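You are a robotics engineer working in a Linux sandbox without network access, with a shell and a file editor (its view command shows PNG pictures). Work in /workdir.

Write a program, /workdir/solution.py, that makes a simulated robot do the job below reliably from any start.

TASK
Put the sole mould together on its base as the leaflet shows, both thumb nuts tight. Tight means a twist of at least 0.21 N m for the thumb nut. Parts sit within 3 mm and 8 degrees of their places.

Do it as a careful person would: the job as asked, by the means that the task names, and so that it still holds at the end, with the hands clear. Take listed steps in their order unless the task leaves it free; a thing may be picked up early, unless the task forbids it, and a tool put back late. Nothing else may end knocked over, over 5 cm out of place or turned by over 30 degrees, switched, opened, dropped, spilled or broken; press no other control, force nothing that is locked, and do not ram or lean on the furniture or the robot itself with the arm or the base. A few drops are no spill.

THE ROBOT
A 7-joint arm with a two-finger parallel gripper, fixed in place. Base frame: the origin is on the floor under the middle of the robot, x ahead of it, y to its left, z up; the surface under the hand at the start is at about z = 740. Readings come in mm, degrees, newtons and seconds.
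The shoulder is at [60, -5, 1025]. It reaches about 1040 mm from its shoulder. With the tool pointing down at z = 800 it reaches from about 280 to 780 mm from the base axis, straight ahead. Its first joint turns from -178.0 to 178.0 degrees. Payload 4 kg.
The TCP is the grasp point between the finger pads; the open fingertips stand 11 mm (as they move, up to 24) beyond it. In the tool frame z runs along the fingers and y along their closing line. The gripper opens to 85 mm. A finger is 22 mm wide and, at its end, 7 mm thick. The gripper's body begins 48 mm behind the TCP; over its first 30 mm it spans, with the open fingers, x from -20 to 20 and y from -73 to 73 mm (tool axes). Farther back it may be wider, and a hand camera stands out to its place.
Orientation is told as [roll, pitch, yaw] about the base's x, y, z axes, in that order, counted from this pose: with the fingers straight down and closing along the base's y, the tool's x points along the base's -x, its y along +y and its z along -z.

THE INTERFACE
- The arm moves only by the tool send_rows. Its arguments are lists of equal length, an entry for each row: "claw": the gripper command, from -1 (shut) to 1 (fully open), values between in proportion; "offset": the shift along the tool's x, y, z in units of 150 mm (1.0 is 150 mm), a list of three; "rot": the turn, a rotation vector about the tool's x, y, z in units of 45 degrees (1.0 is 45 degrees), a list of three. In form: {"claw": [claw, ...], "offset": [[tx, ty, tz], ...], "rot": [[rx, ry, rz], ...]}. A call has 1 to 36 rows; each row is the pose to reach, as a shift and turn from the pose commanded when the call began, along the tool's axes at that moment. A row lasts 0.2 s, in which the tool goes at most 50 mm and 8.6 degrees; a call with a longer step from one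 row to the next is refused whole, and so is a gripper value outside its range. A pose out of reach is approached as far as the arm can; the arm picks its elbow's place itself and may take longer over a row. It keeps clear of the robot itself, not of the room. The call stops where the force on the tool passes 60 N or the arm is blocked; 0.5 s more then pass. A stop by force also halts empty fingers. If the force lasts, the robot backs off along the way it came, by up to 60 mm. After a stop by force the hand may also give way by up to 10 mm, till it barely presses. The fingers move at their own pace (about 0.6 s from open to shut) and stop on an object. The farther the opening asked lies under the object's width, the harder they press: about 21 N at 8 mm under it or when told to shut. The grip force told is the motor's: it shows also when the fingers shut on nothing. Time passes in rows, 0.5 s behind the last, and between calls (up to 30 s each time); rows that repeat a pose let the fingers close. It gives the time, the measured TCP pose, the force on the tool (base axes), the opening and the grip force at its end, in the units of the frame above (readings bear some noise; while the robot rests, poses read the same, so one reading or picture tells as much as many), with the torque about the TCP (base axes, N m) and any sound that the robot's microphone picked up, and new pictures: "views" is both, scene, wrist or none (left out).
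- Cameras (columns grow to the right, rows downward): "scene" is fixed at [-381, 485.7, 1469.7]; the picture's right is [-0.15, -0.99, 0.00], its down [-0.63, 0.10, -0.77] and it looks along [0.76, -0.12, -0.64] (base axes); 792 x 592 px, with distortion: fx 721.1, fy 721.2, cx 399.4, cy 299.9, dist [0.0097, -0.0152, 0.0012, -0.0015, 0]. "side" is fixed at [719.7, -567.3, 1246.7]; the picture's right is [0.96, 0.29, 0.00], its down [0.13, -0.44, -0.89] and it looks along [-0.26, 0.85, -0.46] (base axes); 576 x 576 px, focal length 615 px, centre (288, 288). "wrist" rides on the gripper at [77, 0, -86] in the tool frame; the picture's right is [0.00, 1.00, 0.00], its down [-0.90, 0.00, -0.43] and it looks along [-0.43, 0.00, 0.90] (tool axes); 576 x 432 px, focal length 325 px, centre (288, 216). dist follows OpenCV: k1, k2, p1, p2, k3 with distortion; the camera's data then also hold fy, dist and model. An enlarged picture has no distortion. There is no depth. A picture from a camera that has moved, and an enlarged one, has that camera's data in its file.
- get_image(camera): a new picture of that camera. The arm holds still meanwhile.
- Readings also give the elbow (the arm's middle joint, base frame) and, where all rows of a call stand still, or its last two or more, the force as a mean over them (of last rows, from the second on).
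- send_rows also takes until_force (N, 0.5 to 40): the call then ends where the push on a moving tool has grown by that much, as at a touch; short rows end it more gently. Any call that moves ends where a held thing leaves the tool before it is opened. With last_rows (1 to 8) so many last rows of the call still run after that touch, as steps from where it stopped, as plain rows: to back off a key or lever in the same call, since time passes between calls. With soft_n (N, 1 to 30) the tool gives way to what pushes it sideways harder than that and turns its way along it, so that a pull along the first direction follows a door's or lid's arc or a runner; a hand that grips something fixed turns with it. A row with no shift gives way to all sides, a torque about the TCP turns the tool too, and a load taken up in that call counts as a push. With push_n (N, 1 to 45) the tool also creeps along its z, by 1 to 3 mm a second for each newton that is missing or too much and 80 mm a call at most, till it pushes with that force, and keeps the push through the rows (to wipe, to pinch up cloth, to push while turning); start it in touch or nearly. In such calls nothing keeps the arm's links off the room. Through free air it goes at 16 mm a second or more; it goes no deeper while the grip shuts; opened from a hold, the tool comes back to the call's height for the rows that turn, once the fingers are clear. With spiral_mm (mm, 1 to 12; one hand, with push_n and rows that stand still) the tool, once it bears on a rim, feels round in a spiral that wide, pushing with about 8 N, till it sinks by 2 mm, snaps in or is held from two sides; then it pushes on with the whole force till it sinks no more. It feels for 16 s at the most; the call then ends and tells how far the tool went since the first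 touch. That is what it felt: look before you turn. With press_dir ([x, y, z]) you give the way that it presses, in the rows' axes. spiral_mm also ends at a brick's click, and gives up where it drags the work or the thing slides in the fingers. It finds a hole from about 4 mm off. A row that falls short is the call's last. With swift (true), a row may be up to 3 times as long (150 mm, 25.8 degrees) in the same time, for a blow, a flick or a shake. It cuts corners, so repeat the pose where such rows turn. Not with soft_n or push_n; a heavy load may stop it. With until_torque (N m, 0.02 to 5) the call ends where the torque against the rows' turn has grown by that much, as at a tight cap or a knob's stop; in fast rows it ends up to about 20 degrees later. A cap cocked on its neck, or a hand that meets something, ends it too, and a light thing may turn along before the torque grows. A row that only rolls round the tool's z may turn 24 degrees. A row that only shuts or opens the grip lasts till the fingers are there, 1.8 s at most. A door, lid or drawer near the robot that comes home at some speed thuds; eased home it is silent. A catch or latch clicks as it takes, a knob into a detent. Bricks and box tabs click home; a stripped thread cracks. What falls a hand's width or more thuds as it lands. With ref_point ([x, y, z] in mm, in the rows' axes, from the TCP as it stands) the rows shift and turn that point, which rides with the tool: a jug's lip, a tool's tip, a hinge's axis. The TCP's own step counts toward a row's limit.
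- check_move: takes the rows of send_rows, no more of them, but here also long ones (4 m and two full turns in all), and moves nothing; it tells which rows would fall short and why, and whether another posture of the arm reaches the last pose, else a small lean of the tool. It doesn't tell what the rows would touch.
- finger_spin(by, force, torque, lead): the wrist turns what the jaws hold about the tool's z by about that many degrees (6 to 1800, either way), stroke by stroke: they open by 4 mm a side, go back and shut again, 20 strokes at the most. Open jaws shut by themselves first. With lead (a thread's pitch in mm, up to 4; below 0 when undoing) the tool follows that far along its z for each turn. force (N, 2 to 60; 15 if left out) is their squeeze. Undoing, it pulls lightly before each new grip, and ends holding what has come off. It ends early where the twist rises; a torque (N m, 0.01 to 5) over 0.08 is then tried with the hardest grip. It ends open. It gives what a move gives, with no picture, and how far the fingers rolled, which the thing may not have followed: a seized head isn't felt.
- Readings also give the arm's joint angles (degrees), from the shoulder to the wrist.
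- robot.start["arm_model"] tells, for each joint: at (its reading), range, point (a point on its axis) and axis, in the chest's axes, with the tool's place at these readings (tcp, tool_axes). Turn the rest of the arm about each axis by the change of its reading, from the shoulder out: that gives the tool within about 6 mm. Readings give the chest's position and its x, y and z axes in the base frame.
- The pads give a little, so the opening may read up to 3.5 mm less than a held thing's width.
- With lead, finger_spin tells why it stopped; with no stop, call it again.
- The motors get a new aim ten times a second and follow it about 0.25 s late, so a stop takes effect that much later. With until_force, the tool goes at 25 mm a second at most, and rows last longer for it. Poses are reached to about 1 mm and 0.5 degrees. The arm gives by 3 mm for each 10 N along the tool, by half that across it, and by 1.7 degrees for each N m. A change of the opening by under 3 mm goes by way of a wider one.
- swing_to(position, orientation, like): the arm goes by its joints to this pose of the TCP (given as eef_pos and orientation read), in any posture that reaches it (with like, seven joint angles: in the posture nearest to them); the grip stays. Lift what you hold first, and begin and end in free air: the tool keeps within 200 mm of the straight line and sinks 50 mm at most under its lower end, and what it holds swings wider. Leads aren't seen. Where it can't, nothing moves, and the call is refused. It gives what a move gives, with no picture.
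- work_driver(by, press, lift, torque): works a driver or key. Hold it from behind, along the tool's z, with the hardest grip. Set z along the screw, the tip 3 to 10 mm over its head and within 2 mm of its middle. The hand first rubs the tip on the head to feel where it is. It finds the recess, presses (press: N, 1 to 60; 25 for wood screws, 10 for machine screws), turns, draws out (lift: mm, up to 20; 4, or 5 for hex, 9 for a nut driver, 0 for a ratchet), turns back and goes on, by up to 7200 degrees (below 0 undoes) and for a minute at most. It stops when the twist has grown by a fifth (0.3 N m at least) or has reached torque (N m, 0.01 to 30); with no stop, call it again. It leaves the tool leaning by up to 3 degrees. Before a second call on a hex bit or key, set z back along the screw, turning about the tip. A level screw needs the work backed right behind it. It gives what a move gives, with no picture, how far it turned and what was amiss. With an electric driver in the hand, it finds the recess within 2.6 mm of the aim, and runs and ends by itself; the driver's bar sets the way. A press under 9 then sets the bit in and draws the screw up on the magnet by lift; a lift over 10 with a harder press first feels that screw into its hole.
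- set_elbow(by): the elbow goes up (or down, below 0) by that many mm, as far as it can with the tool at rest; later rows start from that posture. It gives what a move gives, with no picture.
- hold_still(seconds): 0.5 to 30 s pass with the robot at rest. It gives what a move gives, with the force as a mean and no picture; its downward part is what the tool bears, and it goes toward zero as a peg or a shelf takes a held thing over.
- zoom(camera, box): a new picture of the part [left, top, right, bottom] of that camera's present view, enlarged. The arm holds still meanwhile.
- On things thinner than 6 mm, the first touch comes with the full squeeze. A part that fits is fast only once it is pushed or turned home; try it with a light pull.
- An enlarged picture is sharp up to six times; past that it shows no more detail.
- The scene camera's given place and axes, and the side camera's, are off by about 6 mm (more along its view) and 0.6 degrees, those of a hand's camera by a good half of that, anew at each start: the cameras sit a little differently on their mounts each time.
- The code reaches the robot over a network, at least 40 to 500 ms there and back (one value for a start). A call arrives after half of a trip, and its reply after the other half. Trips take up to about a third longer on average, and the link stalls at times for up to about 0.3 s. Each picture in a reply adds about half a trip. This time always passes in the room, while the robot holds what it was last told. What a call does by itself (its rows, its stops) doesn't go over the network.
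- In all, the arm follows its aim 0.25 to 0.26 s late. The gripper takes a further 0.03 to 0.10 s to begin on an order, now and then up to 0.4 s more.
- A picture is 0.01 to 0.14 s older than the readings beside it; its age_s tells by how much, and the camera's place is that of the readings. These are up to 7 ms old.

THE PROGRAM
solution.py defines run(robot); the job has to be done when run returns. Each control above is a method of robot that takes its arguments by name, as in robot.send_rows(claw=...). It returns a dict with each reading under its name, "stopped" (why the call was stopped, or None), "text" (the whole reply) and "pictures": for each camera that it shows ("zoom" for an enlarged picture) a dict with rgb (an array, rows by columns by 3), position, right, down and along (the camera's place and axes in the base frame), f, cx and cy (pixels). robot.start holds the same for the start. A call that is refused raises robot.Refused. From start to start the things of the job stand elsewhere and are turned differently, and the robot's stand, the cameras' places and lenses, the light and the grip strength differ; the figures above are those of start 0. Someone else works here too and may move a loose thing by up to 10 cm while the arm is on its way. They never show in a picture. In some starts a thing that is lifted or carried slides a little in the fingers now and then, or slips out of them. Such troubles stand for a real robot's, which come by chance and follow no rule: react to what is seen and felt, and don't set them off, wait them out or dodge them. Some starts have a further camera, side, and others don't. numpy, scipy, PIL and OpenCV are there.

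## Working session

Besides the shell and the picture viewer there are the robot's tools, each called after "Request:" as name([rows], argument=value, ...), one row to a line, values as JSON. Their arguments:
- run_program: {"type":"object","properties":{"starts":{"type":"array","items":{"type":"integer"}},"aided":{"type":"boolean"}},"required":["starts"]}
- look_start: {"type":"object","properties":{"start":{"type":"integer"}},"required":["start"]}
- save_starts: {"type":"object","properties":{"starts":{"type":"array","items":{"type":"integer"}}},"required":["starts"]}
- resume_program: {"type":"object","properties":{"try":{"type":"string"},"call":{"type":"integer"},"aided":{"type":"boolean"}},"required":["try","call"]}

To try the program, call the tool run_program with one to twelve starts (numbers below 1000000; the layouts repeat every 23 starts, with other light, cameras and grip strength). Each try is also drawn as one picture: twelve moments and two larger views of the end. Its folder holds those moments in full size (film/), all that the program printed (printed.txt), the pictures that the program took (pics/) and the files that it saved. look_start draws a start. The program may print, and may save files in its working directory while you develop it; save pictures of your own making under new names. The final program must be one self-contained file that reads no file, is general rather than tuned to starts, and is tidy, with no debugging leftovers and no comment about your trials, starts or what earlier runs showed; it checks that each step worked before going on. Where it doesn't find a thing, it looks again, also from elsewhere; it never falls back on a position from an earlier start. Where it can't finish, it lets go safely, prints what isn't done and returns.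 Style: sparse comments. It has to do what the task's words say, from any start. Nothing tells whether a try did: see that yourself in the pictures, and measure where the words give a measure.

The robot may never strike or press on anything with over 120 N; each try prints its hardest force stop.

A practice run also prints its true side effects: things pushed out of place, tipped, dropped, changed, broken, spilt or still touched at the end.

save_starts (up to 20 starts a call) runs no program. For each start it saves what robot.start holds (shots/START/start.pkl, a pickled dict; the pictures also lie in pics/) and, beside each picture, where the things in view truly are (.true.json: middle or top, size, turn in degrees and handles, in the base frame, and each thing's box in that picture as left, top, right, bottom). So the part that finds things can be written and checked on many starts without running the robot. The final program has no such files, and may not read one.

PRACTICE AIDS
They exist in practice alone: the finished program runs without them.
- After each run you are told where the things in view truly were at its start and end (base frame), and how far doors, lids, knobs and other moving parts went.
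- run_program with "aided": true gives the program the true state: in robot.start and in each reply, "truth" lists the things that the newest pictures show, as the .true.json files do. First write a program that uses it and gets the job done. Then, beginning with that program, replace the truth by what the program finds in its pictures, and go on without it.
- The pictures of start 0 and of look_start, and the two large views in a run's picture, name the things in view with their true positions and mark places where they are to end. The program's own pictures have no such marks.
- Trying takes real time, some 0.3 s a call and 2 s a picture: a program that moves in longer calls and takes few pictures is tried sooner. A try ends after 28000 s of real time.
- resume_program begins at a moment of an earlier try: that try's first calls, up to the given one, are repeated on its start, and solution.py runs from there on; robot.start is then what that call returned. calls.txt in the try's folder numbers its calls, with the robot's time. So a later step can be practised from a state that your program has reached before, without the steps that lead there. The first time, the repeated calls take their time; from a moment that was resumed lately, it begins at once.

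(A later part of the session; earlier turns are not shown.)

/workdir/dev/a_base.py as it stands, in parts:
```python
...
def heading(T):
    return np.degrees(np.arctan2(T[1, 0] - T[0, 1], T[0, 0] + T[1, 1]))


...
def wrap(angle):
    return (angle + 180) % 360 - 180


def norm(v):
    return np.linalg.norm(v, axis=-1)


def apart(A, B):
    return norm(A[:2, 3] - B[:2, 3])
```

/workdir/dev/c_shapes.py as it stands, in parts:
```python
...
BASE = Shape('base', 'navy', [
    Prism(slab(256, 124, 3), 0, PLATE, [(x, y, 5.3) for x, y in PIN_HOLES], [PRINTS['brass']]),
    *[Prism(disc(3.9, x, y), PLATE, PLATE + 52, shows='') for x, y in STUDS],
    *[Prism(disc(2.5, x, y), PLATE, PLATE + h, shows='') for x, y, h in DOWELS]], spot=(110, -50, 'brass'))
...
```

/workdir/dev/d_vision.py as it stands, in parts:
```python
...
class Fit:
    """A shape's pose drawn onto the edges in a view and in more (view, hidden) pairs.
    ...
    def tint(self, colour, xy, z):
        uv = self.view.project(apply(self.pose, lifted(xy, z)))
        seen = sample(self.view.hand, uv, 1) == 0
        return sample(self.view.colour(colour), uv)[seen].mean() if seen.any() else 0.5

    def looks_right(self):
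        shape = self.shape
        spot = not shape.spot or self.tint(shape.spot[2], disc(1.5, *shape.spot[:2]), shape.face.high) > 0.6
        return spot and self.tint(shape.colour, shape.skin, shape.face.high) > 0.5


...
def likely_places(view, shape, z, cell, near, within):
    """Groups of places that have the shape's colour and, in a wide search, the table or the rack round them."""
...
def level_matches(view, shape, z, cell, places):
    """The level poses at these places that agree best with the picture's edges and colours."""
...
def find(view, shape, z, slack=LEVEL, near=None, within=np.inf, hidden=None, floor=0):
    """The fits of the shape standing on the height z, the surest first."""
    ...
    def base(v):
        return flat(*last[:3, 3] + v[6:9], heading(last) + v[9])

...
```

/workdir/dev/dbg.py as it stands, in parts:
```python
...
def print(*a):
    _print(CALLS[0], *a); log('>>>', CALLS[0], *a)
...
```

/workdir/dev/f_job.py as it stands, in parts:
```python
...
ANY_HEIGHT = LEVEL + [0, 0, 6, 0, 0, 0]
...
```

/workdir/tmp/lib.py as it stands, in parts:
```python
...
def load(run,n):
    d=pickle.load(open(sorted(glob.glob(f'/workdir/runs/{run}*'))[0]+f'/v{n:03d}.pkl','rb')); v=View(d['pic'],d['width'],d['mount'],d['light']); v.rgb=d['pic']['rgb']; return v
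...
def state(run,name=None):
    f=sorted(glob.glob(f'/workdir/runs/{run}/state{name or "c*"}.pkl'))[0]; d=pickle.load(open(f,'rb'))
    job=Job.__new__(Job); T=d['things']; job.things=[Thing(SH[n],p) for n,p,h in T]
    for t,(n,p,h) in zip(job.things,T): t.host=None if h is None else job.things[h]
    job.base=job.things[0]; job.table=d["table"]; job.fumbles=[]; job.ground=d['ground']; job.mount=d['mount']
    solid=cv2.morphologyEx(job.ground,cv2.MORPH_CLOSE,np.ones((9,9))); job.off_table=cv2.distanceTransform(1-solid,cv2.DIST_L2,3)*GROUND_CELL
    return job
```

```bash
cd /workdir/dev; sed -n 331,600p f_job.py; cat g_run.py dbg.py e11.py q1.py m1.py ../tmp/lib.py
```

```text
            raise Trouble(f'the fingers met something beside the {shape.name}')
        arm.grip(0)
        self.note('grip', pick)
        if not -4.5 - 0.25 * plan.width * thing.fallen < arm.width - plan.width < 5 + 3 * thing.fallen:
            arm.grip(plan.opening)
            raise Trouble(f'the fingers missed the {shape.name}')
        self.fumbles.pop()
        self.held = Thing(shape, inv(arm.pose) @ pick @ inv(plan.grip), fallen=thing.fallen)
        arm.load = arm.width

    def stand_up(self, thing):
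        """Lays a fallen part down again, upright or else a quarter turn nearer to that."""
        plan = Regrip(thing.shape, thing.pose, self.relief(thing.pose), self.relief(thing.pose, thing))
        if plan.cost > BARRED:
            self.things.remove(thing)
            raise Trouble(f'the fallen {thing.shape.name} is out of reach')
        self.note('regrip', thing, plan)
        self.move(self.clear(plan.pick(thing.pose)), plan.opening)
        self.grasp(thing, plan)
        self.regrip = plan
        self.set_down()

    def see_held(self, view):
        """Renews the held part's place in the fingers; gives how far it has slid or swung in them."""
        shape, hold, slack = self.held.shape, self.held.place, [2, 2, 0.7, 1.5, 1.5, 3]
        best = Fit(view, shape, view.tool @ hold, slack)
        self.note('held', best, hold)
        pads, merit = shift(z=tip_reach(self.arm.width) - 6), best.support + 0.1
        for x, z, angle in product((0, -4, 4), (0, 2.5, 5, 8), (0, -3, 3, -7, 7, -13, 13)):
            doubt = (0.01 * (abs(x) + z) + 0.005 * abs(angle)) * min(1, 30 / shape.size)
            if merit < 1 - doubt:
                fit = Fit(view, shape, view.tool @ shift(x, 0, z) @ pads @ turn(y=angle) @ inv(pads) @ hold, slack)
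                if fit.support - doubt > merit:
                    best, merit = fit, fit.support - doubt
                    self.note('slid', best, hold)
        self.held.place = inv(view.tool) @ best.pose
        return unlike(shape, hold, self.held.place)

    def lower(self, goal, touches):
        """Lowers the held part by light touches, each a little aside of the last; gives how far it stays over the goal."""
        arm, entry, goal = self.arm, self.held.shape.entry, raised(goal, self.held.shape.drop)
        self.move(raised(goal, max(self.clear(goal)[2, 3], arm.aim[2, 3]) - goal[2, 3]))
        for height in (entry + 10, entry + 5):
            arm.line(raised(goal, height), step=10)
        centre, lowest, misses = np.zeros(2), entry, 0
        while misses < touches:
            aside = centre + ASIDE[misses]
            arm.line(shift(*aside, -3) @ goal, step=1.1, until_force=3.5)
            height = arm.pose[2, 3] - goal[2, 3]
            self.note('down', goal, aside)
            if height < 2:
                break
            centre, lowest, misses = (aside, height, 1) if height < lowest - 2.5 else (centre, lowest, misses + 1)
            if misses < touches:
                arm.follow([raised(arm.aim, 2.5), shift(*centre + ASIDE[misses], height + 2.5) @ goal], until_force=20)
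        return height

    def let_go(self, gap):
        arm = self.arm
        arm.line(raised(arm.aim, max(0, arm.pose[2, 3] - arm.aim[2, 3] - 0.5)))
        arm.grip(arm.load + gap + 1)
        arm.line(raised(arm.aim, 70))

    def free_poses(self, shape, rest):
        """Poses on bare table with room for the part and the fingers, the handiest first."""
        bare = cv2.morphologyEx(self.ground, cv2.MORPH_CLOSE, np.ones((3, 3)))
        for thing in self.things:
            stamp(bare, layers(thing.shape.face, thing.pose), GROUND_LOW, GROUND_CELL, 0)
        room, rated = cv2.distanceTransform(bare, cv2.DIST_L2, 3) * GROUND_CELL, []
        points = np.vstack([shape.surface[::1 + len(shape.surface) // 60], shape.middle])
        for r, angle, yaw in product(range(440, 700, 30), range(-100, 101, 4), range(0, 360, 30)):
            pose = flat(*polar(r, angle, self.table), azimuth(polar(r, angle, 0)) + yaw) @ rest
            clearance = sample(room, (apply(pose, points)[:, :2] - GROUND_LOW) / GROUND_CELL + 0.5)
            margin = min(clearance.min(), clearance[-1] - 20, 50)
            if margin > 12:
                rated.append((apart(pose, self.arm.pose) / 150 + abs(r - 550) / 80 + 80 / margin, pose))
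        return [pose for _, pose in sorted(rated, key=lambda option: option[0])]

    def set_down(self, seat=None):
        """Puts the held part on a free place of the table, so that it can go on from there."""
        arm, shape, hold = self.arm, self.held.shape, self.held.place
        rest, left = (self.regrip.rest, self.regrip.left) if self.held.fallen else (np.eye(4), 0)
        options = []
        for pose in self.free_poses(shape, rest)[:400]:
            if len(options) > 24 or len(options) > 5 and min(option[0] for option in options) < 5:
                break
            if max(strain(raised(pose @ inv(hold), z)) for z in (0, 90)) > 1.1:
                continue
            relief = self.relief(pose)
            cost = relief.cost(raised(pose @ inv(hold), shape.drop), arm.load + 4) + 0.05 * len(options)
            if cost < BARRED and seat is not None:
                cost += Plan(shape, pose, relief, seat, self.relief(seat)).cost
            elif cost < BARRED and left:
                cost += min(Regrip(shape, pose, relief, relief).cost - 12 * (left - 1), 60) / 2
            options.append((cost, pose))
        if not options:
            raise Stuck(f'there is no room for the {shape.name}')
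        cost, pose = min(options, key=lambda option: option[0])
        self.note('setdown', round(cost, 1), len(options), pose[:3, 3], round(radius(pose[:3, 3])), round(roll_of(pose @ inv(hold))))
        self.move(self.clear(pose @ inv(hold)))
        if not self.held.fallen:
            self.see_held(self.look())
        goal = pose @ inv(self.held.place)
        arm.line(raised(goal, 25))
        arm.line(raised(goal, -5), step=3, until_force=4)
        self.note('laid', goal)
        self.let_go(12)
        if self.held.fallen and not left:
            self.admit(shape, pose)
        elif not left or not self.inspect(shape, pose):
            self.things.append(Thing(shape, pose, fallen=left > 0))

    def fetch(self, shape, seat):
        """Takes up a part in a grip that brings it to the seat."""
        for _ in range(8):
            if self.missing(shape):
                self.search(shape)
            thing = min(self.of(shape), key=lambda t: (not t.fallen, radius(t.pose[:3, 3])))
            if thing.fallen:
                self.stand_up(thing)
            elif self.take(thing, seat):
                return
            else:
                self.set_down(seat)
        raise Trouble(f'no grip takes the {shape.name} to its seat')

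    def put_in(self, shape, host, offset):
        """Brings a part to its seat on the host and leaves it there."""
        arm, thing = self.arm, Thing(shape, offset, host)
        if self.missing(shape) and apart(arm.pose, thing.pose) < 30 and all(self.seated(thing)):
            self.things.append(thing)
            return thing
        self.fetch(shape, thing.pose)
        for touches in (8, 20):
            cost, seat, gap = drop_off(shape, host.pose @ offset, self.held.place, arm.load, self.relief(host.pose))
            place = inv(host.pose) @ seat
            view = self.look_from(seat @ inv(self.held.place))
            if self.see_held(view) > 8 and shape.reach > 50:
                raise Trouble(f'the {shape.name} has slid in the fingers')
            if not self.track_base(view):
                view = self.look_from(host.pose @ place @ inv(self.held.place))
                self.see_held(view)
                self.track(self.base, view)
            if host is not self.base:
                self.track(host, view)
            if self.lower(host.pose @ place @ inv(self.held.place), touches) < min(2 + touches / 8, shape.entry - 3):
                break
        else:
            raise Trouble(f'the {shape.name} does not go in')
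        self.let_go(gap)
        thing.place = place
        if not any(self.seated(thing)):
            raise Trouble(f'the {shape.name} is not in its seat')
        self.things.append(thing)
        return thing

    def seated(self, thing):
        """Tells, view by view, whether a part is seen in its seat."""
        place = thing.pose[:3, 3]
        for T in (self.arm.aim, vantage(place, 200, -60, 0), vantage(place, 200, 60, 0)):
            view = self.look_from(T)
            self.track(self.base, view, thing)
            height = 4 if thing.shape is NUT else 0.7
            fit = Fit(view, thing.shape, thing.pose, [1, 1, height, 1, 1, 1], self.screen(view, thing), floor=self.table + PLATE)
            self.note('placed', fit, thing)
            yield fit.quality > 0.5 and apart(fit.pose, thing.pose) < 2.5

    def tighten(self, nut, travel=np.inf):
        """Runs the nut down stroke by stroke, by that far or else till the twist shows that it is tight."""
        arm, centre = self.arm, shift(*nut.pose[:3, 3])
        cost, angle, grip = stroke(centre, self.relief(centre))
        self.note('stroke', cost, angle, slant(grip @ DOWN), roll_of(centre @ grip))
        if cost > BARRED:
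            raise Stuck('a thumb nut is out of reach')
        self.move(self.clear(centre @ grip), 46)
        arm.line(raised(centre @ grip, 3), step=5, until_force=8)
        heights, twists, bearing = [], [], nut in self.tight
        for _ in range(int(10 * 360 / angle)):
            fit = Fit(self.look(), NUT, centre, [0.3, 0.3, 3, 0.01, 0.01, 1])
            self.note('nut', fit, nut)
            if fit.quality > 0.5:
                heights.append(fit.pose[2, 3])
                centre = shift(*centre[:2, 3], heights[-1])
                nut.place = raised(nut.place, heights[-1] - nut.pose[2, 3])
                if heights[0] - heights[-1] > travel:
                    break
            arm.line(centre @ grip)
            arm.grip(0)
            if not 23 < arm.width < 31:
                arm.grip(46)
                raise Trouble('the fingers missed the thumb nut')
            if bearing:
                twists.append(self.twist(centre, grip, min(angle, 52)))
                bearing = twists[-1] > 0.13
            else:
                arc = [centre @ shift(z=-PITCH * a / 360) @ turn(z=-a) @ grip for a in np.arange(7.5, angle + 1, 7.5)]
                bearing = arm.follow(arc, until_torque=0.14)
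                self.note('turned', arc[-1], arm.reply['wrist_torque'], arm.reply['joint angles'][2::2])
            arm.grip(46)
            if twists and max(twists) > max(TIGHT, FIRM - 0.01 * len(twists)):
                self.tight.add(nut)
                break
            turned = (20 - heading(arm.aim @ inv(centre @ grip))) % 360 - 20
            back = np.linspace(turned, 0, int(abs(turned) / 22) + 2)[1:]
            arm.follow([centre @ turn(z=-a) @ grip for a in (*back, 0)], swift=True)
            arm.lift_elbow()
        else:
            raise Trouble('the thumb nut does not come tight')
        arm.line(raised(arm.aim, 70))

    def twist(self, centre, grip, angle):
        """Turns a nut that bears in small steps; gives the greatest twist that it has held at rest."""
        twists = [0.0]
        for turned in np.arange(3, angle, 3):
            self.arm.follow([centre @ turn(z=-turned) @ grip], until_force=40)
            twists.append(self.arm.reply['wrist_torque'][2])
            if twists[-1] > FIRM:
                break
        self.note('twists', twists, self.arm.width, self.arm.reply['grip_force'], self.arm.force)
        return max(twists)

    def recover(self):
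        self.move(self.clear(self.arm.aim))
        if self.arm.load:
            self.set_down()

    def insist(self, step, *arguments):
        for attempt in range(12):
            try:
                if attempt:
                    self.recover()
                return step(*arguments)
            except (Trouble, self.robot.Refused) as trouble:
                print(f'Trying again: {trouble}.')
        raise Stuck('a step has failed time and again')

    def assemble(self):
        for shape, host, offset in STEPS:
            self.note('step', shape)
            thing = self.insist(self.put_in, shape, self.of(host, False)[0], raised(offset, THREAD * (shape is NUT)))
            if shape is NUT and self.of(NUT):
                # One nut alone would lever the lid up: it stops short of its washer till the other one bears.
                self.insist(self.tighten, thing, THREAD - 1)
        second, first = thing, next(t for t in self.of(NUT, False) if t is not thing)
        for nut in (second, first, second):
            self.insist(self.tighten, nut)

    def withdraw(self):
        """Lays down what is still held and takes the open hand well clear."""
        try:
            self.recover()
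        except (Trouble, Stuck, self.robot.Refused):
            if self.arm.load:
                self.arm.line(raised(self.arm.aim, -300), step=5, until_force=4)
                self.let_go(12)
        self.arm.line(within_reach(raised(self.clear(self.arm.aim), 90)), opening=85)

    def undone(self):
        shapes = dict.fromkeys(step[0] for step in STEPS)
        short = [s.name for s in shapes if sum(step[0] is s for step in STEPS) > sum(bool(t.host) for t in self.of(s, False))]
        return [f'putting in the {name}' for name in short] + ['tightening the thumb nuts'] * (len(self.tight) < 2)

    def note(self, *args):
        pass




def run(robot):
    job = Job(robot)
    try:
        job.survey()
        job.assemble()
    except (Stuck, robot.Refused) as reason:
        print(f'Giving up: {reason}.')
    job.withdraw()
    print('Not done: ' + ', '.join(job.undone()) + '.' if job.undone() else 'The mould is together and both thumb nuts are tight.')
import pickle, time, sys
np.set_printoptions(precision=1, suppress=True, linewidth=220)
LOG = []
_vi = View.__init__
def _init(self, picture, width, mount, light=None):
    _vi(self, picture, width, mount, light); self.n = len(LOG)
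    LOG.append(self.n)
    pickle.dump(dict(pic=picture, width=width, mount=mount, light=light), open(f'v{self.n:03d}.pkl', 'wb'))
View.__init__ = _init
CALLS = [0]
class Counting:
    def __init__(self, robot): self._r = robot; self.start = robot.start; self.Refused = robot.Refused
    def __getattr__(self, name):
        f = getattr(self._r, name)
        def g(**k):
            if CALLS[0] > 2000 or time.time() - T0 > 6000: raise SystemError('cap')
            r = f(**k); CALLS[0] += 1
            st = r.get('stopped'); open('joints.txt', 'a').write(f"{CALLS[0]} {name} {r.get('eef_pos')} {r.get('joint angles')} {r.get('gripper_width')} {r.get('contact_force')}\n")
            extra = [l for l in r['text'].splitlines() if l != st and any(w in l.lower() for w in ('sound', 'short', 'reach', 'heard'))]
            if st and 'as much as was asked' not in st or extra: log('    !', CALLS[0], name, st, extra, r.get('eef_pos'))
            return r
        return g
def log(*a):
    with open('log.txt', 'a') as f: _print(*a, file=f)
_print = print
def print(*a):
    _print(CALLS[0], *a); log('>>>', CALLS[0], *a)
FITS = []; STEP = [-1]; T0 = time.time()
def note(self, what, *a):
    arm = self.arm; tag = f'{CALLS[0]:3d} {what:7s}'
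    if a and isinstance(a[0], Fit):
        f = a[0]; ref = a[1].pose if isinstance(a[1], Thing) else f.view.tool @ a[1]
        FITS.append(dict(what=what, n=f.view.n, shape=f.shape.name, guess=ref, pose=f.pose, q=f.quality, load=arm.load)); pickle.dump(FITS, open('fits.pkl', 'wb'))
        extra = ('F', arm.force, np.array(arm.reply['wrist_torque']) * 100, 'w', arm.width) if what == 'held' else ()
        log(tag, f'v{f.view.n} {f.shape.name} q{f.quality:.2f} u{f.support:.2f} s{f.seen:.2f}', unscrew(inv(ref) @ f.pose), *extra)
    elif what == 'plan':
        p = a[0]; log(tag, f'cost {p.cost:.2f} w{p.width} tilt {slant(p.grip @ DOWN):.0f} lean {np.degrees(np.arcsin(p.grip[2, 1])):.0f} open {p.opening}', '' if a[1] else 'RELAY')
    elif what == 'regrip':
        t, p = a; log(tag, t.shape.name, f'cost {p.cost:.1f} left {p.left} w {p.width} open {p.opening} pick tilt {slant(p.pick(t.pose) @ DOWN):.0f} roll {roll_of(p.pick(t.pose)):.0f} put tilt {slant(p.rest @ p.grip @ DOWN):.0f}')
        pickle.dump(dict(pose=t.pose, shape=t.shape.name), open(f'regrip{CALLS[0]}.pkl', 'wb'))
    elif what == 'found':
        log(tag, f'v{len(LOG) - 1}', a[0], *[f'{m:.2f} {p} {s}' for m, p, s in a[1]]); save_state(self, f'f{CALLS[0]}')
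    elif what == 'inspect':
        log(tag, f'v{len(LOG) - 1}', a[0], ' '.join(f'{m:.2f}' for m in a[1]), *a[2:])
    elif what == 'seen':
        log(tag, f'v{a[0].n}', a[1].shape.name, unscrew(inv(a[2]) @ a[1].pose)[[0, 1, 5]], a[1].pose[:3, 3])
    elif what == 'step':
        STEP[0] += 1; save_state(self, STEP[0]); log('==', STEP[0], a[0].name, round(time.time() - T0))
    elif what == 'stock':
        log(tag, f'v{len(LOG)}', 'missing', [s.name for s in SEARCH_ORDER if self.missing(s)]); save_state(self, f'c{CALLS[0]}')
    elif a and isinstance(a[0], np.ndarray) and a[0].shape == (4, 4):
        log(tag, 'err', arm.pose[:3, 3] - a[0][:3, 3], unscrew(inv(a[0]) @ arm.pose)[3:], 'F', arm.force, 'w', arm.width, arm.reply['grip_force'], 't', arm.reply['t'], *a[1:])
    else: log(tag, *a)
Job.note = note
SHAPES = {s.name: s for s in list(globals().values()) if isinstance(s, Shape)}
def save_state(job, step):
    d = {k: v for k, v in job.__dict__.items() if k not in ('robot', 'arm', 'things', 'base', 'off_table', 'views', 'held', 'tight', 'regrip')}
    d['arm'] = {k: v for k, v in job.arm.__dict__.items() if k not in ('robot', 'reply')}
    d['reply'] = {k: v for k, v in job.arm.reply.items() if k != 'pictures'}
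    d['things'] = [(t.shape.name, t.place, job.things.index(t.host) if t.host else None) for t in job.things]
    d['calls'] = CALLS[0]; d['step'] = step
    pickle.dump(d, open(f'state{step}.pkl', 'wb'))
def load_state(robot):
    import base64, zlib
    d = pickle.loads(zlib.decompress(base64.b64decode(STATE)))
    job = Job.__new__(Job); job.robot = robot; job.arm = Arm.__new__(Arm); job.arm.__dict__.update(d.pop('arm')); job.arm.robot = robot; job.arm.reply = d.pop('reply')
    T = d.pop('things'); job.things = [Thing(SHAPES[n], p) for n, p, h in T]; job.held = None
    for t, (n, p, h) in zip(job.things, T): t.host = None if h is None else job.things[h]
    job.base = job.things[0]; CALLS[0] = d.pop('calls'); step = d.pop('step'); job.__dict__.update(d)
    job.take_stock([])
    return job, step
STATE = None
class Dropping(Counting):
    pending = False
    def __init__(self, robot):
        Counting.__init__(self, robot); self.rng = np.random.default_rng(int(abs(robot.start['eef_pos'][0]) * 10) + SEED)
        self.steps = set(self.rng.choice(CHOICE, COUNT, replace=False).tolist()); log('drops at', sorted(self.steps))
    def send_rows(self, **k):
        send = Counting.__getattr__(self, 'send_rows')
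        if Dropping.pending and len(k['claw']) > 9:
            Dropping.pending = False; self.steps.discard(STEP[0])
            r = min(int(self.rng.integers(7, 17)), len(k['claw'])); w = min(1, (Dropping.width + 14) / 42.5 - 1)
            a = send(claw=k['claw'][:r - 2] + [w] * 2, offset=k['offset'][:r], rot=k['rot'][:r], views='none')
            log('   DROP', a['eef_pos'])
            return send(claw=[-1] * 3, offset=[[0, 0, 0]] * 3, rot=[[0, 0, 0]] * 3, views='none')
        return send(**k)
_take = Job.take
def take(self, thing, seat):
    out = _take(self, thing, seat)
    Dropping.pending = STEP[0] in self.robot.steps; Dropping.width = self.arm.width
    return out
Job.take = take
_admit = Job.admit
def admit(self, shape, pose):
    _admit(self, shape, pose); t = self.things[-1]
    log('   admit', shape.name, apply(t.pose, shape.middle), 'slant', round(slant(t.pose)), 'fallen', t.fallen)
Job.admit = admit
_run = run
def run(robot):
    try:
        _run(Dropping(robot))
    except SystemError as e:
        print('CAP', e)
    print('end', round(time.time() - T0))
SEED, COUNT, CHOICE = 1, 5, list(range(18))
def _assemble(self):
    for shape, host, offset in STEPS:
        self.note('step', shape)
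        thing = self.insist(self.put_in, shape, self.of(host, False)[0], raised(offset, THREAD * (shape is NUT)))
        if shape is NUT:
            self.insist(self.tighten, thing, 0.2)
Job.assemble = _assemble
_run = run
def run(robot):
    try:
        _run(Counting(robot))
    except SystemError as e:
        print('CAP', e)
    print('end', round(time.time() - T0))
import pickle,sys,time,glob
src=''.join(open('/workdir/dev/'+f).read() for f in ('a_base.py','b_arm.py','c_shapes.py','d_vision.py','e_plan.py','e2_fallen.py','f_job.py'))
exec(compile(src,'lib','exec'))
from mont import mont
np.set_printoptions(precision=2,suppress=True,linewidth=200)
def paint(view,rgb,bodies=(),s=1,hand=True,hidden=None):
    im=cv2.resize(rgb[...,::-1],None,fx=s,fy=s,interpolation=cv2.INTER_CUBIC)
    if hand:
        for c in cv2.findContours(view.hand,cv2.RETR_LIST,cv2.CHAIN_APPROX_NONE)[0]: cv2.polylines(im,[(c*s).astype(np.int32)],True,(255,255,0))
    for shape,T in bodies:
        e,_=view.edges(shape,T,view.hand if hidden is None else hidden)
        for u,k in zip(view.project(apply(T,e[:,:3]))*s-.5,e[:,6]):
            cv2.circle(im,(int(u[0]*16),int(u[1]*16)),10,[(0,0,255),(255,0,255),(0,255,255)][int(k)],-1,cv2.LINE_AA,4)
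    return im
M0=screw([2.22,0.09,4.52,0.05,0,0.12])
def load(run,n):
    d=pickle.load(open(sorted(glob.glob(f'/workdir/runs/{run}*'))[0]+f'/v{n:03d}.pkl','rb')); v=View(d['pic'],d['width'],d['mount'],d['light']); v.rgb=d['pic']['rgb']; return v
def crop(f,size=380,zoom=1.3,marks=True):
    v,s=f.view,f.shape
    c=v.project(apply(f.pose,[0,0,s.height/2])); h=int(max(20,max(s.reach,s.height*.4)*v.f/norm(v.eye-f.pose[:3,3])*zoom)); k=size/2/h
    A=np.array([[k,0,size/2-k*(c[0]-.5)-.5],[0,k,size/2-k*(c[1]-.5)-.5]])
    im=cv2.warpAffine(v.rgb[...,::-1],A,(size,size),flags=cv2.INTER_CUBIC)
    P=lambda u:tuple((((u-c)*k+size/2-.5)*16).astype(int).tolist())
    if hasattr(f,'matches') and f.matches: m_=f.matches[0]; f.points,f.marks,f.found=m_.points,m_.marks,m_.found
    if hasattr(f,'points'):
        for u,m,ok in zip(v.project(apply(f.pose,f.points)),f.marks,f.found):
            if ok and marks: cv2.line(im,P(u),P(m),(0,255,0),1,cv2.LINE_AA,4)
            cv2.circle(im,P(u),16,(0,0,255) if ok else (255,0,0),-1,cv2.LINE_AA,4)
    cv2.putText(im,f'{f.quality:.2f}',(5,size-8),0,.6,(255,255,255),2)
    return im
SH={s.name:s for s in list(globals().values()) if isinstance(s,Shape)}
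def fits(run):
    return pickle.load(open(sorted(glob.glob(f'/workdir/runs/{run}*'))[0]+'/fits.pkl','rb'))
def show(v,shape,T,size=380,zoom=1.3,text='',hidden=None,floor=0):
    f=Fit.__new__(Fit); f.view,f.shape,f.pose,f.quality=v,shape,T,0
    e,_=v.edges(shape,T,v.hidden() if hidden is None else hidden,floor); f.points=e[:,:3]; f.found=np.ones(len(e),bool); f.marks=np.zeros((len(e),2))
    im=crop(f,size,zoom,False); im[-28:,:60]=0; cv2.putText(im,text,(5,size-8),0,.5,(255,255,255),1); return im
def state(run,name=None):
    f=sorted(glob.glob(f'/workdir/runs/{run}/state{name or "c*"}.pkl'))[0]; d=pickle.load(open(f,'rb'))
    job=Job.__new__(Job); T=d['things']; job.things=[Thing(SH[n],p) for n,p,h in T]
    for t,(n,p,h) in zip(job.things,T): t.host=None if h is None else job.things[h]
    job.base=job.things[0]; job.table=d["table"]; job.fumbles=[]; job.ground=d['ground']; job.mount=d['mount']
    solid=cv2.morphologyEx(job.ground,cv2.MORPH_CLOSE,np.ones((9,9))); job.off_table=cv2.distanceTransform(1-solid,cv2.DIST_L2,3)*GROUND_CELL
    return job
```

```bash
cd /workdir/tmp; head -20 ../runs/034_start52/log.txt; cat > s1.py <<'E'
from lib import *
job=state('034_start52')
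T=job.base.pose; print(T[:3,3],heading(T))
for n in range(0,24):
    v=load('034_start52',n)
    f=Fit(v,BASE,T,ANY_HEIGHT,span=8)
    if f.seen<0.2: continue
    groups=likely_places(v,BASE,740,2.0,None,np.inf)
    d=[(len(g),round(norm(g-T[:2,3]).min(),1)) for g in groups]
    gs=[G for g in groups for G in level_matches(v,BASE,740,2.0,g)]
    print(n,round(f.quality,2),round(f.seen,2),f.looks_right(),round(f.tint('navy',BASE.skin,20),2),d,[(round(apart(G,T)),round(wrap(heading(G)-heading(T)))) for G in gs], [round(x.quality,2) for x in find(v,BASE,740,ANY_HEIGHT)])
E
OMP_NUM_THREADS=1 python3 s1.py
```

```text
drops at [0, 2, 13, 14, 15]
>>> 16 Looking again: the base is not in sight.
>>> 32 Looking again: the base is not in sight.
 61 mount   -5.9 8 [0.01, -1.23, -7.95, 0.04, 0.04, -0.21] [455.6 476.6 739.9] 127.5 0.25
 61 stock   v30 missing []
== 0 waist insert 144
 61 plan    cost 1.06 w36 tilt 8 lean 0 open 52 
 63 seen    v30 waist insert [0.7 0.7 0.3] [629.3 490.4 739.9]
 66 grip    err [ 1.   1.4 -0.7] [-0.  -0.   0.1] F [0.7 0.1 0.1] w 36.8 29.5 t 108.1
   DROP [484.2, 464.0, 848.8]
>>> 68 Trying again: the part slipped out of the fingers.
 72 track   v31 base q0.98 u0.98 s0.72 [-0.1 -0.3  0.   0.   0.  -0. ]
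 72 placed  v31 waist insert q0.19 u0.38 s1.00 [ 1.9  1.   0.2 -0.2 -0.9 -0.1]
 78 found   v34 waist insert 0.93 [501.8 480.4 765.8] 1
 84 inspect v37 waist insert 0.88 0.37 0.46 0.34 [501.9 480.3 765.8] [  0.1   0.4 100. ]
   admit waist insert [501.9 480.3 766. ] slant 0 fallen True
 84 regrip  waist insert cost 1.8 left 0 w 36.3 open 54.3 pick tilt 0 roll -28 put tilt 0
 88 grip    err [-0.6 -0.3 -0. ] [ 0.  -0.2  0. ] F [-0.2  0.   0.6] w 36.8 29.7 t 156.5
 88 setdown 0.0 6 [272.3 517.8 739.9] 560 60
 91 laid    err [-0.5 -0.4  0. ] [-0.   0.1  0.1] F [-0.8 -0.4 -0.3] w 36.8 30.1 t 165.7
[455.58 476.59 739.95] 127.50104113336947
0 0.99 0.6 False 0.98 [(49, np.float64(351.7)), (1463, np.float64(2.7))] [(6, 0), (6, 180)] []
1 0.92 0.79 True 0.94 [(286, np.float64(33.1)), (775, np.float64(20.2))] [] []
4 0.89 0.47 False 0.93 [(334, np.float64(75.3)), (516, np.float64(1.9))] [(2, 0), (5, 180), (13, 0)] []
5 0.28 0.56 False 0.93 [(79, np.float64(353.9)), (1473, np.float64(2.0))] [(6, 0), (6, 180)] []
8 1.0 0.5 False 0.99 [(47, np.float64(346.4)), (1098, np.float64(1.7))] [(8, 0), (8, 180)] []
9 0.93 0.73 True 0.94 [(1055, np.float64(15.1))] [] []
12 0.92 0.3 False 0.91 [(634, np.float64(2.0))] [(2, 0), (10, 5), (7, 180), (13, 0)] []
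13 1.0 0.29 False 0.95 [(56, np.float64(347.9)), (992, np.float64(2.0))] [(4, 0), (8, 180), (15, 5)] []
16 0.94 0.73 False 0.97 [(1660, np.float64(2.0))] [(8, 0), (8, 180)] []
17 0.89 0.8 True 0.94 [(221, np.float64(49.1)), (839, np.float64(8.9))] [(11, 0), (11, 178)] [0.89]
20 0.82 0.71 True 0.91 [(414, np.float64(69.6)), (600, np.float64(4.4))] [(83, 1)] []
21 0.96 0.99 True 0.95 [(49, np.float64(362.2)), (1763, np.float64(2.0))] [(7, 0), (7, 180)] [0.96]
```

```bash
cd /workdir/runs; for s in 56 57 50; do echo "=== $s"; grep -n -E ">>>|DROP|found|inspect|admit|regrip|drops|==" 034_start$s/log.txt | tail -32 | cut -c1-210; done; ls 034_start56 | grep -v pkl
```

```text
=== 56
50:== 4 heel core 368
59:== 5 size plug 422
69:== 6 guide pin 463
78:== 7 guide pin 509
87:== 8 guide pin 557
96:== 9 guide pin 607
105:== 10 blue side frame 656
115:== 11 red side frame 731
119:   DROP [291.2, 447.1, 863.6]
120:>>> 255 Trying again: the part slipped out of the fingers.
121:263 found   v59 red side frame 0.98 [269.6 463.2 751.7] 0
122:269 inspect v62 red side frame 0.96 0.19 0.33 0.08 [269.5 463.2 752. ] [  0.6  -0.2 100. ]
123:   admit red side frame [269.5 463.2 751.6] slant 0 fallen False
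133:== 12 lid 888
142:== 13 sprue bush 947
152:== 14 washer 1005
156:   DROP [566.6, 228.9, 849.9]
157:>>> 329 Trying again: the part slipped out of the fingers.
158:337 found   v75 washer 1.00 [664.  242.3 741.8] 1
159:343 inspect v78 washer 0.96 0.90 [664.2 242.6 742. ] [ -1.7  -0.2 100. ]
160:   admit washer [664.2 242.6 741.6] slant 0 fallen False
169:== 15 washer 1135
178:== 16 thumb nut 1185
183:   DROP [214.3, 472.1, 846.8]
184:>>> 384 Trying again: the part slipped out of the fingers.
185:392 found   v88 thumb nut 0.47 [371.4 402.5 800.3] 66 0.39 [396.5 373.  777.3] 71 0.33 [379.6 427.  786.2] 134 0.32 [408.2 461.3 782.7] 51
186:412 found   v98 thumb nut 0.47 [404.9 370.5 803.2] 111 0.33 [400.9 374.9 801.5] 115 0.47 [404.9 370.4 803.1] 111 0.47 [404.9 370.4 803.1] 111 0.26 [448.9 321.7 797.3] 90 0.50 [404.2 366.  802.1] 64 0.47 [40
187:418 found   v101 thumb nut 0.50 [371.2 401.5 801.2] 66 0.47 [383.1 386.2 801.9] 65 0.44 [393.8 448.3 785.7] 40 0.00 [432.  351.  741.1] 75
188:438 found   v111 thumb nut
189:>>> 438 Giving up: the thumb nut was not found.
190:>>> 440 Not done: putting in the thumb nut, tightening the thumb nuts.
191:>>> 440 end 1686
=== 57
1:drops at [1, 3, 6, 10, 17]
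4:== 0 waist insert 85
9:>>> 40 Trying again: the part slipped out of the fingers.
10: 48 found   v19 waist insert 0.83 [535.1  82.1 761.5] 90
11: 54 inspect v22 waist insert 0.60 0.79 0.07 0.47 0.80 [535.3  82.1 758.8] [-38.4 -92.3  -0.3]
12:   admit waist insert [535.3  82.1 758.4] slant 90 fallen True
13: 54 regrip  waist insert cost 10.3 left 0 w 36.3 open 54.3 pick tilt 35 roll -115 put tilt 55
17:   admit waist insert [590.    0.  746.5] slant 0 fallen False
56:>>> 144 Trying again: the waist insert does not go in.
68:== 1 heel insert 471
72:   DROP [462.4, 421.5, 849.7]
73:>>> 177 Trying again: the part slipped out of the fingers.
74:185 found   v33 heel insert 0.73 [411.9 441.9 759.6] 93 0.59 [266.4 239.5 753.7] 39 0.48 [638.1 537.7 758.3] 57
75:191 inspect v36 heel insert 0.61 0.64 0.37 0.36 0.65 [412.3 441.  759.2] [-29.2  95.6   0.7]
76:198 inspect v39 heel insert 0.01 0.02 0.00 0.00 [265.5 238.8 751.1] [ 42.6  54.4 -72.3]
77:218 found   v49 heel insert 0.61 [413.2 440.6 760.5] 88 0.20 [460.6 435.3 781.9] 91 0.00 [497.3 364.6 760.7] 71 0.57 [414.3 441.4 760.7] 89 0.00 [323.3 151.5 721.1] 115 0.25 [331.3 152.7 757.6] 113 0.08 [283
78:224 inspect v52 heel insert 0.39 0.41 0.48 0.45 0.67 [412.4 441.  759.5] [-29.5  95.6   0.5]
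79:231 inspect v55 heel insert 0.40 0.42 0.40 0.41 0.66 [412.3 441.1 759.5] [-29.4  95.6   0.8]
80:237 found   v58 heel insert 0.76 [412.  441.7 759.3] 87 0.53 [641.9 521.3 766. ] 127 0.52 [275.  227.9 752.1] 39 0.12 [272.1 225.2 748.8] 39
81:243 inspect v61 heel insert 0.67 0.65 0.40 0.39 0.67 [412.3 440.8 759.6] [-29.3  95.6   0.7]
82:250 inspect v64 heel insert 0.10 0.09 0.07 0.08 0.38 [633.  578.  761.7] [-77.5 -45.8 -43.6]
83:257 inspect v67 heel insert 0.01 0.02 0.04 0.04 0.45 0.02 [303.4 185.5 759. ] [-70.4 -70.4   9. ]
84:277 found   v77 heel insert 0.62 [411.2 439.8 756.3] 88 0.47 [529.5 671.  759. ] 115 0.15 [462.3 434.1 775.8] 91 0.54 [412.1 440.3 757.5] 92 0.53 [189.6 304.2 767.9] 96 0.28 [326.9 148.9 761. ] 66 0.27 [258.
85:283 inspect v80 heel insert 0.41 0.36 0.32 0.34 0.62 [412.4 440.8 759.1] [-29.3  95.6   0.6]
86:290 inspect v83 heel insert 0.43 0.38 0.43 0.37 0.64 [412.2 441.1 758.8] [-29.1  95.7   1.4]
87:296 inspect v86 heel insert 0.16 0.29 0.18 0.18 [183.2 308.4 757.4] [-69.5 -69.2  19.8]
88:>>> 296 Giving up: the heel insert was not found.
89:>>> 298 Not done: putting in the heel insert, putting in the toe insert, putting in the ball insert, putting in the heel core, putting in the size plug, putting in the guide pin, putting in the blue side fra
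90:>>> 298 end 1894
=== 50
49:   admit heel insert [ 578.5 -109.3  757.9] slant 90 fallen True
50:153 regrip  heel insert cost 6.1 left 0 w 38.4 open 56.4 pick tilt 35 roll 88 put tilt 55
54:   admit heel insert [614.6 -77.9 745.9] slant 0 fallen False
63:== 2 toe insert 576
72:== 3 ball insert 622
88:== 4 heel core 710
97:== 5 size plug 758
101:   DROP [144.8, -354.4, 860.2]
102:>>> 257 Trying again: the part slipped out of the fingers.
103:265 found   v61 size plug 0.93 [ 132.7 -342.3  747. ] 90
104:271 inspect v64 size plug 0.94 0.94 [ 132.6 -342.1  746.7] [92.7 37.4  0. ]
105:   admit size plug [ 132.6 -342.1  745.7] slant 90 fallen True
106:271 regrip  size plug cost 8.5 left 0 w 11.8 open 29.8 pick tilt 40 roll 98 put tilt 50
111:   admit size plug [ -32.  -521.9  750.3] slant 0 fallen False
121:== 6 guide pin 929
125:   DROP [226.6, -445.2, 880.8]
126:>>> 311 Trying again: the part slipped out of the fingers.
127:321 found   v73 guide pin 0.51 [  43.9 -308.3  745.6] 90 0.50 [ 328.5 -634.7  746.1] 90 0.33 [  84.7 -268.9  764.5] 10
128:328 inspect v76 guide pin 0.22 0.22 [  42.  -307.5  746.1] [71.2 70.3  0. ]
129:359 found   v91 guide pin 0.59 [   5.6 -337.8  767.2] 154 0.44 [   3.9 -339.2  769.7] 151 0.50 [ 492.9 -471.4  746.1] 90 0.51 [ 431.2 -538.4  759.8] 11 0.39 [  29.9 -750.7  763.9] 132 0.26 [ 184.7 -813.7  7
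130:365 inspect v94 guide pin 0.47 0.47 0.47 [ 501.9 -463.   745.3] [-71.5 -70.    0. ]
131:373 inspect v97 guide pin 0.00 0.14 [   6.6 -335.8  762.2] [36.3 -6.1 93. ]
132:380 inspect v100 guide pin 0.02 0.07 [   9.4 -333.9  757. ] [28.6 -6.7 95.6]
133:410 found   v115 guide pin 0.52 [  46.2 -302.1  742.7] 90 0.41 [ 108.7 -237.8  742.1] 90
134:417 inspect v118 guide pin 0.22 0.22 [  40.7 -308.5  745.4] [-71.3 -70.1  -0. ]
135:448 found   v133 guide pin 0.46 [ 328.1 -626.6  758.6] 149 0.38 [ 116.1 -230.3  741.3] 90 0.16 [ -29.9 -361.6  760.1] 40 0.50 [ 502.3 -462.2  746. ] 90 0.44 [ 199.1 -154.5  750.8] 107 0.07 [ 146.1 -206.3  7
136:454 inspect v136 guide pin 0.06 0.06 0.55 [ 228.  -742.9  764.8] [-27.4  28.5 -91.9]
137:461 inspect v139 guide pin 0.38 0.34 0.57 [ 231.1 -745.6  767.7] [-34.4  35.1 -87.1]
138:467 inspect v142 guide pin 0.08 0.00 [ 350.9 -603.8  761. ] [19.  36.7 91. ]
139:>>> 491 Giving up: the guide pin was not found.
140:>>> 493 Not done: putting in the guide pin, putting in the blue side frame, putting in the red side frame, putting in the lid, putting in the sprue bush, putting in the washer, putting in the thumb nut, tig
141:>>> 493 end 2123
calls.txt
film
film.png
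joints.txt
log.txt
pics
printed.txt
solution.py
```

```bash
cd /workdir/tmp; cat mont.py; cat > s2.py <<'E'
from lib import *
ims=[load('034_start56',n).rgb[...,::-1] for n in (85,86,87,88)]
ims+=[cv2.resize(cv2.imread(f),(576,432)) for f in sorted(glob.glob('/workdir/runs/034_start56/film/*'))[-2:]]
cv2.imwrite('o.png',np.vstack([np.hstack(ims[:3]),np.hstack(ims[3:])]))
print(sorted(glob.glob('/workdir/runs/034_start56/film/*')))
E
OMP_NUM_THREADS=1 python3 s2.py; sed -n 4,70p ../runs/034_start57/log.txt | cut -c1-170
```

```text
import cv2, numpy as np, sys
def mont(files, cols, out, scale=1.0, labels=None):
    ims=[cv2.imread(f) if isinstance(f,str) else f for f in files]
    h=max(i.shape[0] for i in ims); w=max(i.shape[1] for i in ims)
    rows=(len(ims)+cols-1)//cols
    M=np.zeros((rows*h,cols*w,3),np.uint8)
    for k,i in enumerate(ims):
        i=i.copy()
        if labels: cv2.putText(i,str(labels[k]),(5,20),0,0.7,(0,255,255),2)
        M[k//cols*h:k//cols*h+i.shape[0],k%cols*w:k%cols*w+i.shape[1]]=i
    if scale!=1: M=cv2.resize(M,None,fx=scale,fy=scale,interpolation=cv2.INTER_AREA if scale<1 else cv2.INTER_CUBIC)
    cv2.imwrite(out,M)
if __name__=='__main__':
    mont(sys.argv[4:],int(sys.argv[2]),sys.argv[1],float(sys.argv[3]),labels=[f.split('/')[-1][:-4] for f in sys.argv[4:]])
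['/workdir/runs/034_start56/film/00_0s.png', '/workdir/runs/034_start56/film/01_42s.png', '/workdir/runs/034_start56/film/02_75s.png', '/workdir/runs/034_start56/film/03_111s.png', '/workdir/runs/034_start56/film/04_144s.png', '/workdir/runs/034_start56/film/05_209s.png', '/workdir/runs/034_start56/film/06_262s.png', '/workdir/runs/034_start56/film/07_370s.png', '/workdir/runs/034_start56/film/08_458s.png', '/workdir/runs/034_start56/film/09_636s.png', '/workdir/runs/034_start56/film/10_750s.png', '/workdir/runs/034_start56/film/11_875s.png']
== 0 waist insert 85
 32 plan    cost 0.52 w36 tilt 0 lean 0 open 52 
 36 seen    v16 waist insert [-0.2 -0.5  0.4] [528.   46.4 740.5]
 39 grip    err [ 0.3 -0.1 -0.8] [ 0.1  0.3 -0.1] F [0.6 0.5 0.8] w 36.9 31.8 t 73.1
    ! 40 send_rows stopped in row 8: the held thing left the tool; the commanded pose is now the measured one [] [526.4, 69.7, 850.7]
>>> 40 Trying again: the part slipped out of the fingers.
 48 found   v19 waist insert 0.83 [535.1  82.1 761.5] 90
 54 inspect v22 waist insert 0.60 0.79 0.07 0.47 0.80 [535.3  82.1 758.8] [-38.4 -92.3  -0.3]
   admit waist insert [535.3  82.1 758.4] slant 90 fallen True
 54 regrip  waist insert cost 10.3 left 0 w 36.3 open 54.3 pick tilt 35 roll -115 put tilt 55
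 59 grip    err [1.5 0.8 1.2] [-0.1 -0.   0.1] F [-0.7  0.2  2.5] w 36.7 31.8 t 127.1
 59 setdown 0.5 6 [588.9   2.6 740.5] 529 -92
 63 laid    err [ 0.6  0.8 -1.7] [ 0.  -0.2 -0. ] F [ 0.4 -0.5  0.9] w 36.7 31.9 t 137.7
   admit waist insert [590.    0.  746.5] slant 0 fallen False
 66 plan    cost 1.79 w36.3 tilt 0 lean 0 open 52.3 
 69 seen    v23 waist insert [ 1.5  3.2 -0.5] [590.4   5.8 740.5]
 72 grip    err [ 0.7 -0.6  0.8] [-0.2 -0.1 -0.2] F [-0.2  0.2  0.5] w 36.7 32.2 t 151.3
 76 held    v24 waist insert q0.91 u0.88 s0.77 [ 0.7 -1.  -1.1  0.6  0.7  0.5] F [ 0.3 -0.4 -0.3] [0. 0. 3.] w 36.7
 76 track   v24 base q0.93 u0.96 s0.89 [ 0.3  0.2 -0.  -0.  -0.   0. ]
 80 down    err [-0.4 -0.3 10.6] [-0.  -0.2 -0. ] F [ 0.1 -0.8  0.3] w 36.7 31.9 t 169.0 [0. 0.]
 82 down    err [ 0.1 -0.1 10.4] [-0.  -0.2 -0. ] F [ 0.9 -0.5  0.7] w 36.7 31.8 t 171.8 [0. 0.]
 84 down    err [ 1.1  0.1 10.5] [-0.  -0.2 -0. ] F [-0.5 -0.3  0.5] w 36.7 31.8 t 174.6 [0.8 0.1]
 86 down    err [-0.4  0.9  7.3] [ 0.1 -0.2 -0. ] F [-0.5 -1.1  0.8] w 36.7 31.7 t 177.8 [0.4 0.7]
 88 down    err [-0.6  0.4  6.2] [-0.  -0.2 -0. ] F [-1.2  0.3  0. ] w 36.7 31.7 t 180.6 [0.4 0.7]
 90 down    err [-0.7  0.5  6.7] [ 0.1 -0.1 -0. ] F [-0.4 -0.2 -0.6] w 36.7 31.7 t 182.9 [1.2 0.8]
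 92 down    err [-0.9  0.7  6.7] [-0.  -0.2 -0. ] F [-0.8  0.1  0.2] w 36.7 31.3 t 186.3 [0.7 1.4]
 94 down    err [-1.4  1.1  6.1] [-0.1 -0.2 -0. ] F [ 0.7 -1.2  0.5] w 36.7 31.7 t 189.3 [-0.1  1.4]
 96 down    err [-1.4  0.9  5.7] [-0.4 -0.4 -0.1] F [ 1.7  1.2 -0.7] w 36.7 32.4 t 192.0 [-0.4  0.7]
 98 down    err [-1.5  0.6  5.9] [-0.3 -0.2 -0.1] F [ 2.3  2.  -0.9] w 36.7 32.1 t 194.8 [-0.  0.]
100 down    err [-1.2  0.3  5.8] [-0.5 -0.3 -0.1] F [ 1.7  1.1 -0.4] w 36.7 31.1 t 197.8 [0.8 0.1]
102 held    v25 waist insert q0.91 u0.90 s0.77 [-0.   0.6 -0.6  0.6  0.2  0.2] F [ 0.8 -0.3 -1.9] [ 1.  0. -2.] w 36.7
102 track   v25 base q0.90 u0.95 s0.89 [ 0.1  0.  -0.  -0.  -0.   0. ]
106 down    err [-0.5  0.1  6.1] [-0.1  0.2  0. ] F [-0.4  0.6 -0.3] w 36.7 31.4 t 207.0 [0. 0.]
108 down    err [-0.5  0.   6. ] [-0.1  0.3  0. ] F [0.  0.1 0. ] w 36.7 31.4 t 209.8 [0. 0.]
110 down    err [-0.6  0.6  6.2] [-0.1  0.2  0. ] F [-0.2 -0.5 -0.2] w 36.7 31.2 t 213.3 [0.8 0.1]
112 down    err [0.1 0.7 7.2] [-0.1  0.2  0. ] F [-0.7  0.1  1.1] w 36.7 32.6 t 216.4 [0.4 0.7]
114 down    err [-0.4  0.2  6. ] [-0.1  0.2  0. ] F [-0.6  0.2  0.4] w 36.7 31.5 t 219.3 [-0.4  0.7]
116 down    err [-1.1  0.3  5.8] [-0.4  0.3 -0.2] F [ 0.4  0.7 -0.5] w 36.7 31.9 t 222.0 [-0.8 -0.1]
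118 down    err [-0.7  0.1  5.6] [-0.5  0.  -0.3] F [0.5 0.9 1. ] w 36.7 32.0 t 224.8 [-0.4 -0.7]
120 down    err [-0.5  0.1  6. ] [-0.1  0.1 -0.1] F [-3.4 -0.9  1.5] w 36.7 30.9 t 227.4 [ 0.4 -0.7]
122 down    err [0.  0.5 7.3] [ 0.   0.1 -0.1] F [-3.3 -0.4  1.8] w 36.7 31.4 t 230.2 [1.4 0.7]
124 down    err [-0.3  0.9  7.2] [-0.1  0.  -0.1] F [-0.5  0.3 -0.7] w 36.7 31.1 t 232.5 [0.5 1.5]
126 down    err [-0.5  1.3  8.4] [-0.1  0.  -0.1] F [ 0.6 -0.3 -1.4] w 36.7 31.9 t 234.9 [-0.7  1.4]
128 down    err [-1.3  0.6  5.6] [-0.3  0.  -0.1] F [0.2 0.3 0.4] w 36.7 32.2 t 238.0 [-1.5  0.5]
130 down    err [-1.1  0.4  5.7] [-0.4  0.  -0.2] F [ 2.8  2.7 -0.9] w 36.7 31.9 t 240.8 [-1.4 -0.7]
132 down    err [-0.6  0.   5.3] [-0.4  0.  -0.2] F [2.5 2.6 0.4] w 36.7 31.5 t 243.6 [-0.5 -1.5]
134 down    err [-0.5  0.1  5.7] [-0.3  0.1 -0.2] F [0.6 2.  0.1] w 36.7 31.4 t 246.2 [ 0.7 -1.4]
136 down    err [-0.3  0.2  6.1] [-0.1  0.2 -0.2] F [-2.2  2.4  0.2] w 36.7 31.5 t 248.5 [ 1.5 -0.5]
138 down    err [0.1 0.3 7. ] [ 0.   0.5 -0.4] F [-2.2  1.4 -0.1] w 36.7 31.8 t 250.9 [2.5 0.2]
140 down    err [0.3 0.8 7.7] [ 0.4  0.3 -0.2] F [-3.1 -0.1  1.3] w 36.7 32.0 t 253.2 [2.1 1.4]
142 down    err [1.4 1.8 9.9] [ 0.   0.  -0.2] F [-0.4 -0.8  0.1] w 36.7 31.2 t 255.6 [1.1 2.2]
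144 down    err [-0.4  1.5  9. ] [ 0.1  0.  -0.2] F [-0.1 -2.5  0. ] w 36.7 31.8 t 258.3 [-0.2  2.5]
>>> 144 Trying again: the waist insert does not go in.
145 setdown 0.0 6 [223.8 504.1 740.5] 530 -30
147 held    v26 waist insert q0.91 u0.94 s0.77 [ 0.2  1.  -1.1  1.2 -0.2 -0. ] F [-0.3 -0.4 -0.1] [-3.  2.  1.] w 36.7
149 laid    err [-0.1 -1.5  0.5] [ 0.1 -0.1 -0.1] F [-0.5  0.1  0.6] w 36.7 32.0 t 268.2
152 plan    cost 0.47 w36 tilt 0 lean 0 open 52 
155 seen    v27 waist insert [-1.6  0.9 -0.4] [224.2 502.3 740.5]
158 grip    err [-1.8 -0.3  0.5] [-0.1 -0.1  0.2] F [-0.6 -0.2  1. ] w 37.1 31.8 t 282.6
160 held    v28 waist insert q0.90 u0.81 s0.71 [ 0.7  1.1  0.1 -0.2 -1.2 -1.5] F [-0.1  0.3 -0.6] [-2. -2.  3.] w 37.1
160 track   v28 base q0.98 u0.99 s0.56 [-0.3  0.   0.  -0.   0.   0. ]
164 down    err [-0.2 -0.4  0.5] [-0.1  0.   0.2] F [ 1.4 -0.6 -0.1] w 37.0 32.1 t 295.9 [0. 0.]
170 track   v29 base q0.97 u0.97 s0.93 [-0.1 -0.3  0.  -0.   0.  -0. ]
170 placed  v29 waist insert q0.90 u0.80 s1.00 [ 0.2 -0.2  0.6 -0.1 -0.4 -0.1]
== 1 heel insert 471
170 plan    cost 0.39 w38.4 tilt 0 lean 0 open 54.4 
172 seen    v30 heel insert [0.3 0.4 0.2] [305.6 393.8 740.5]
```

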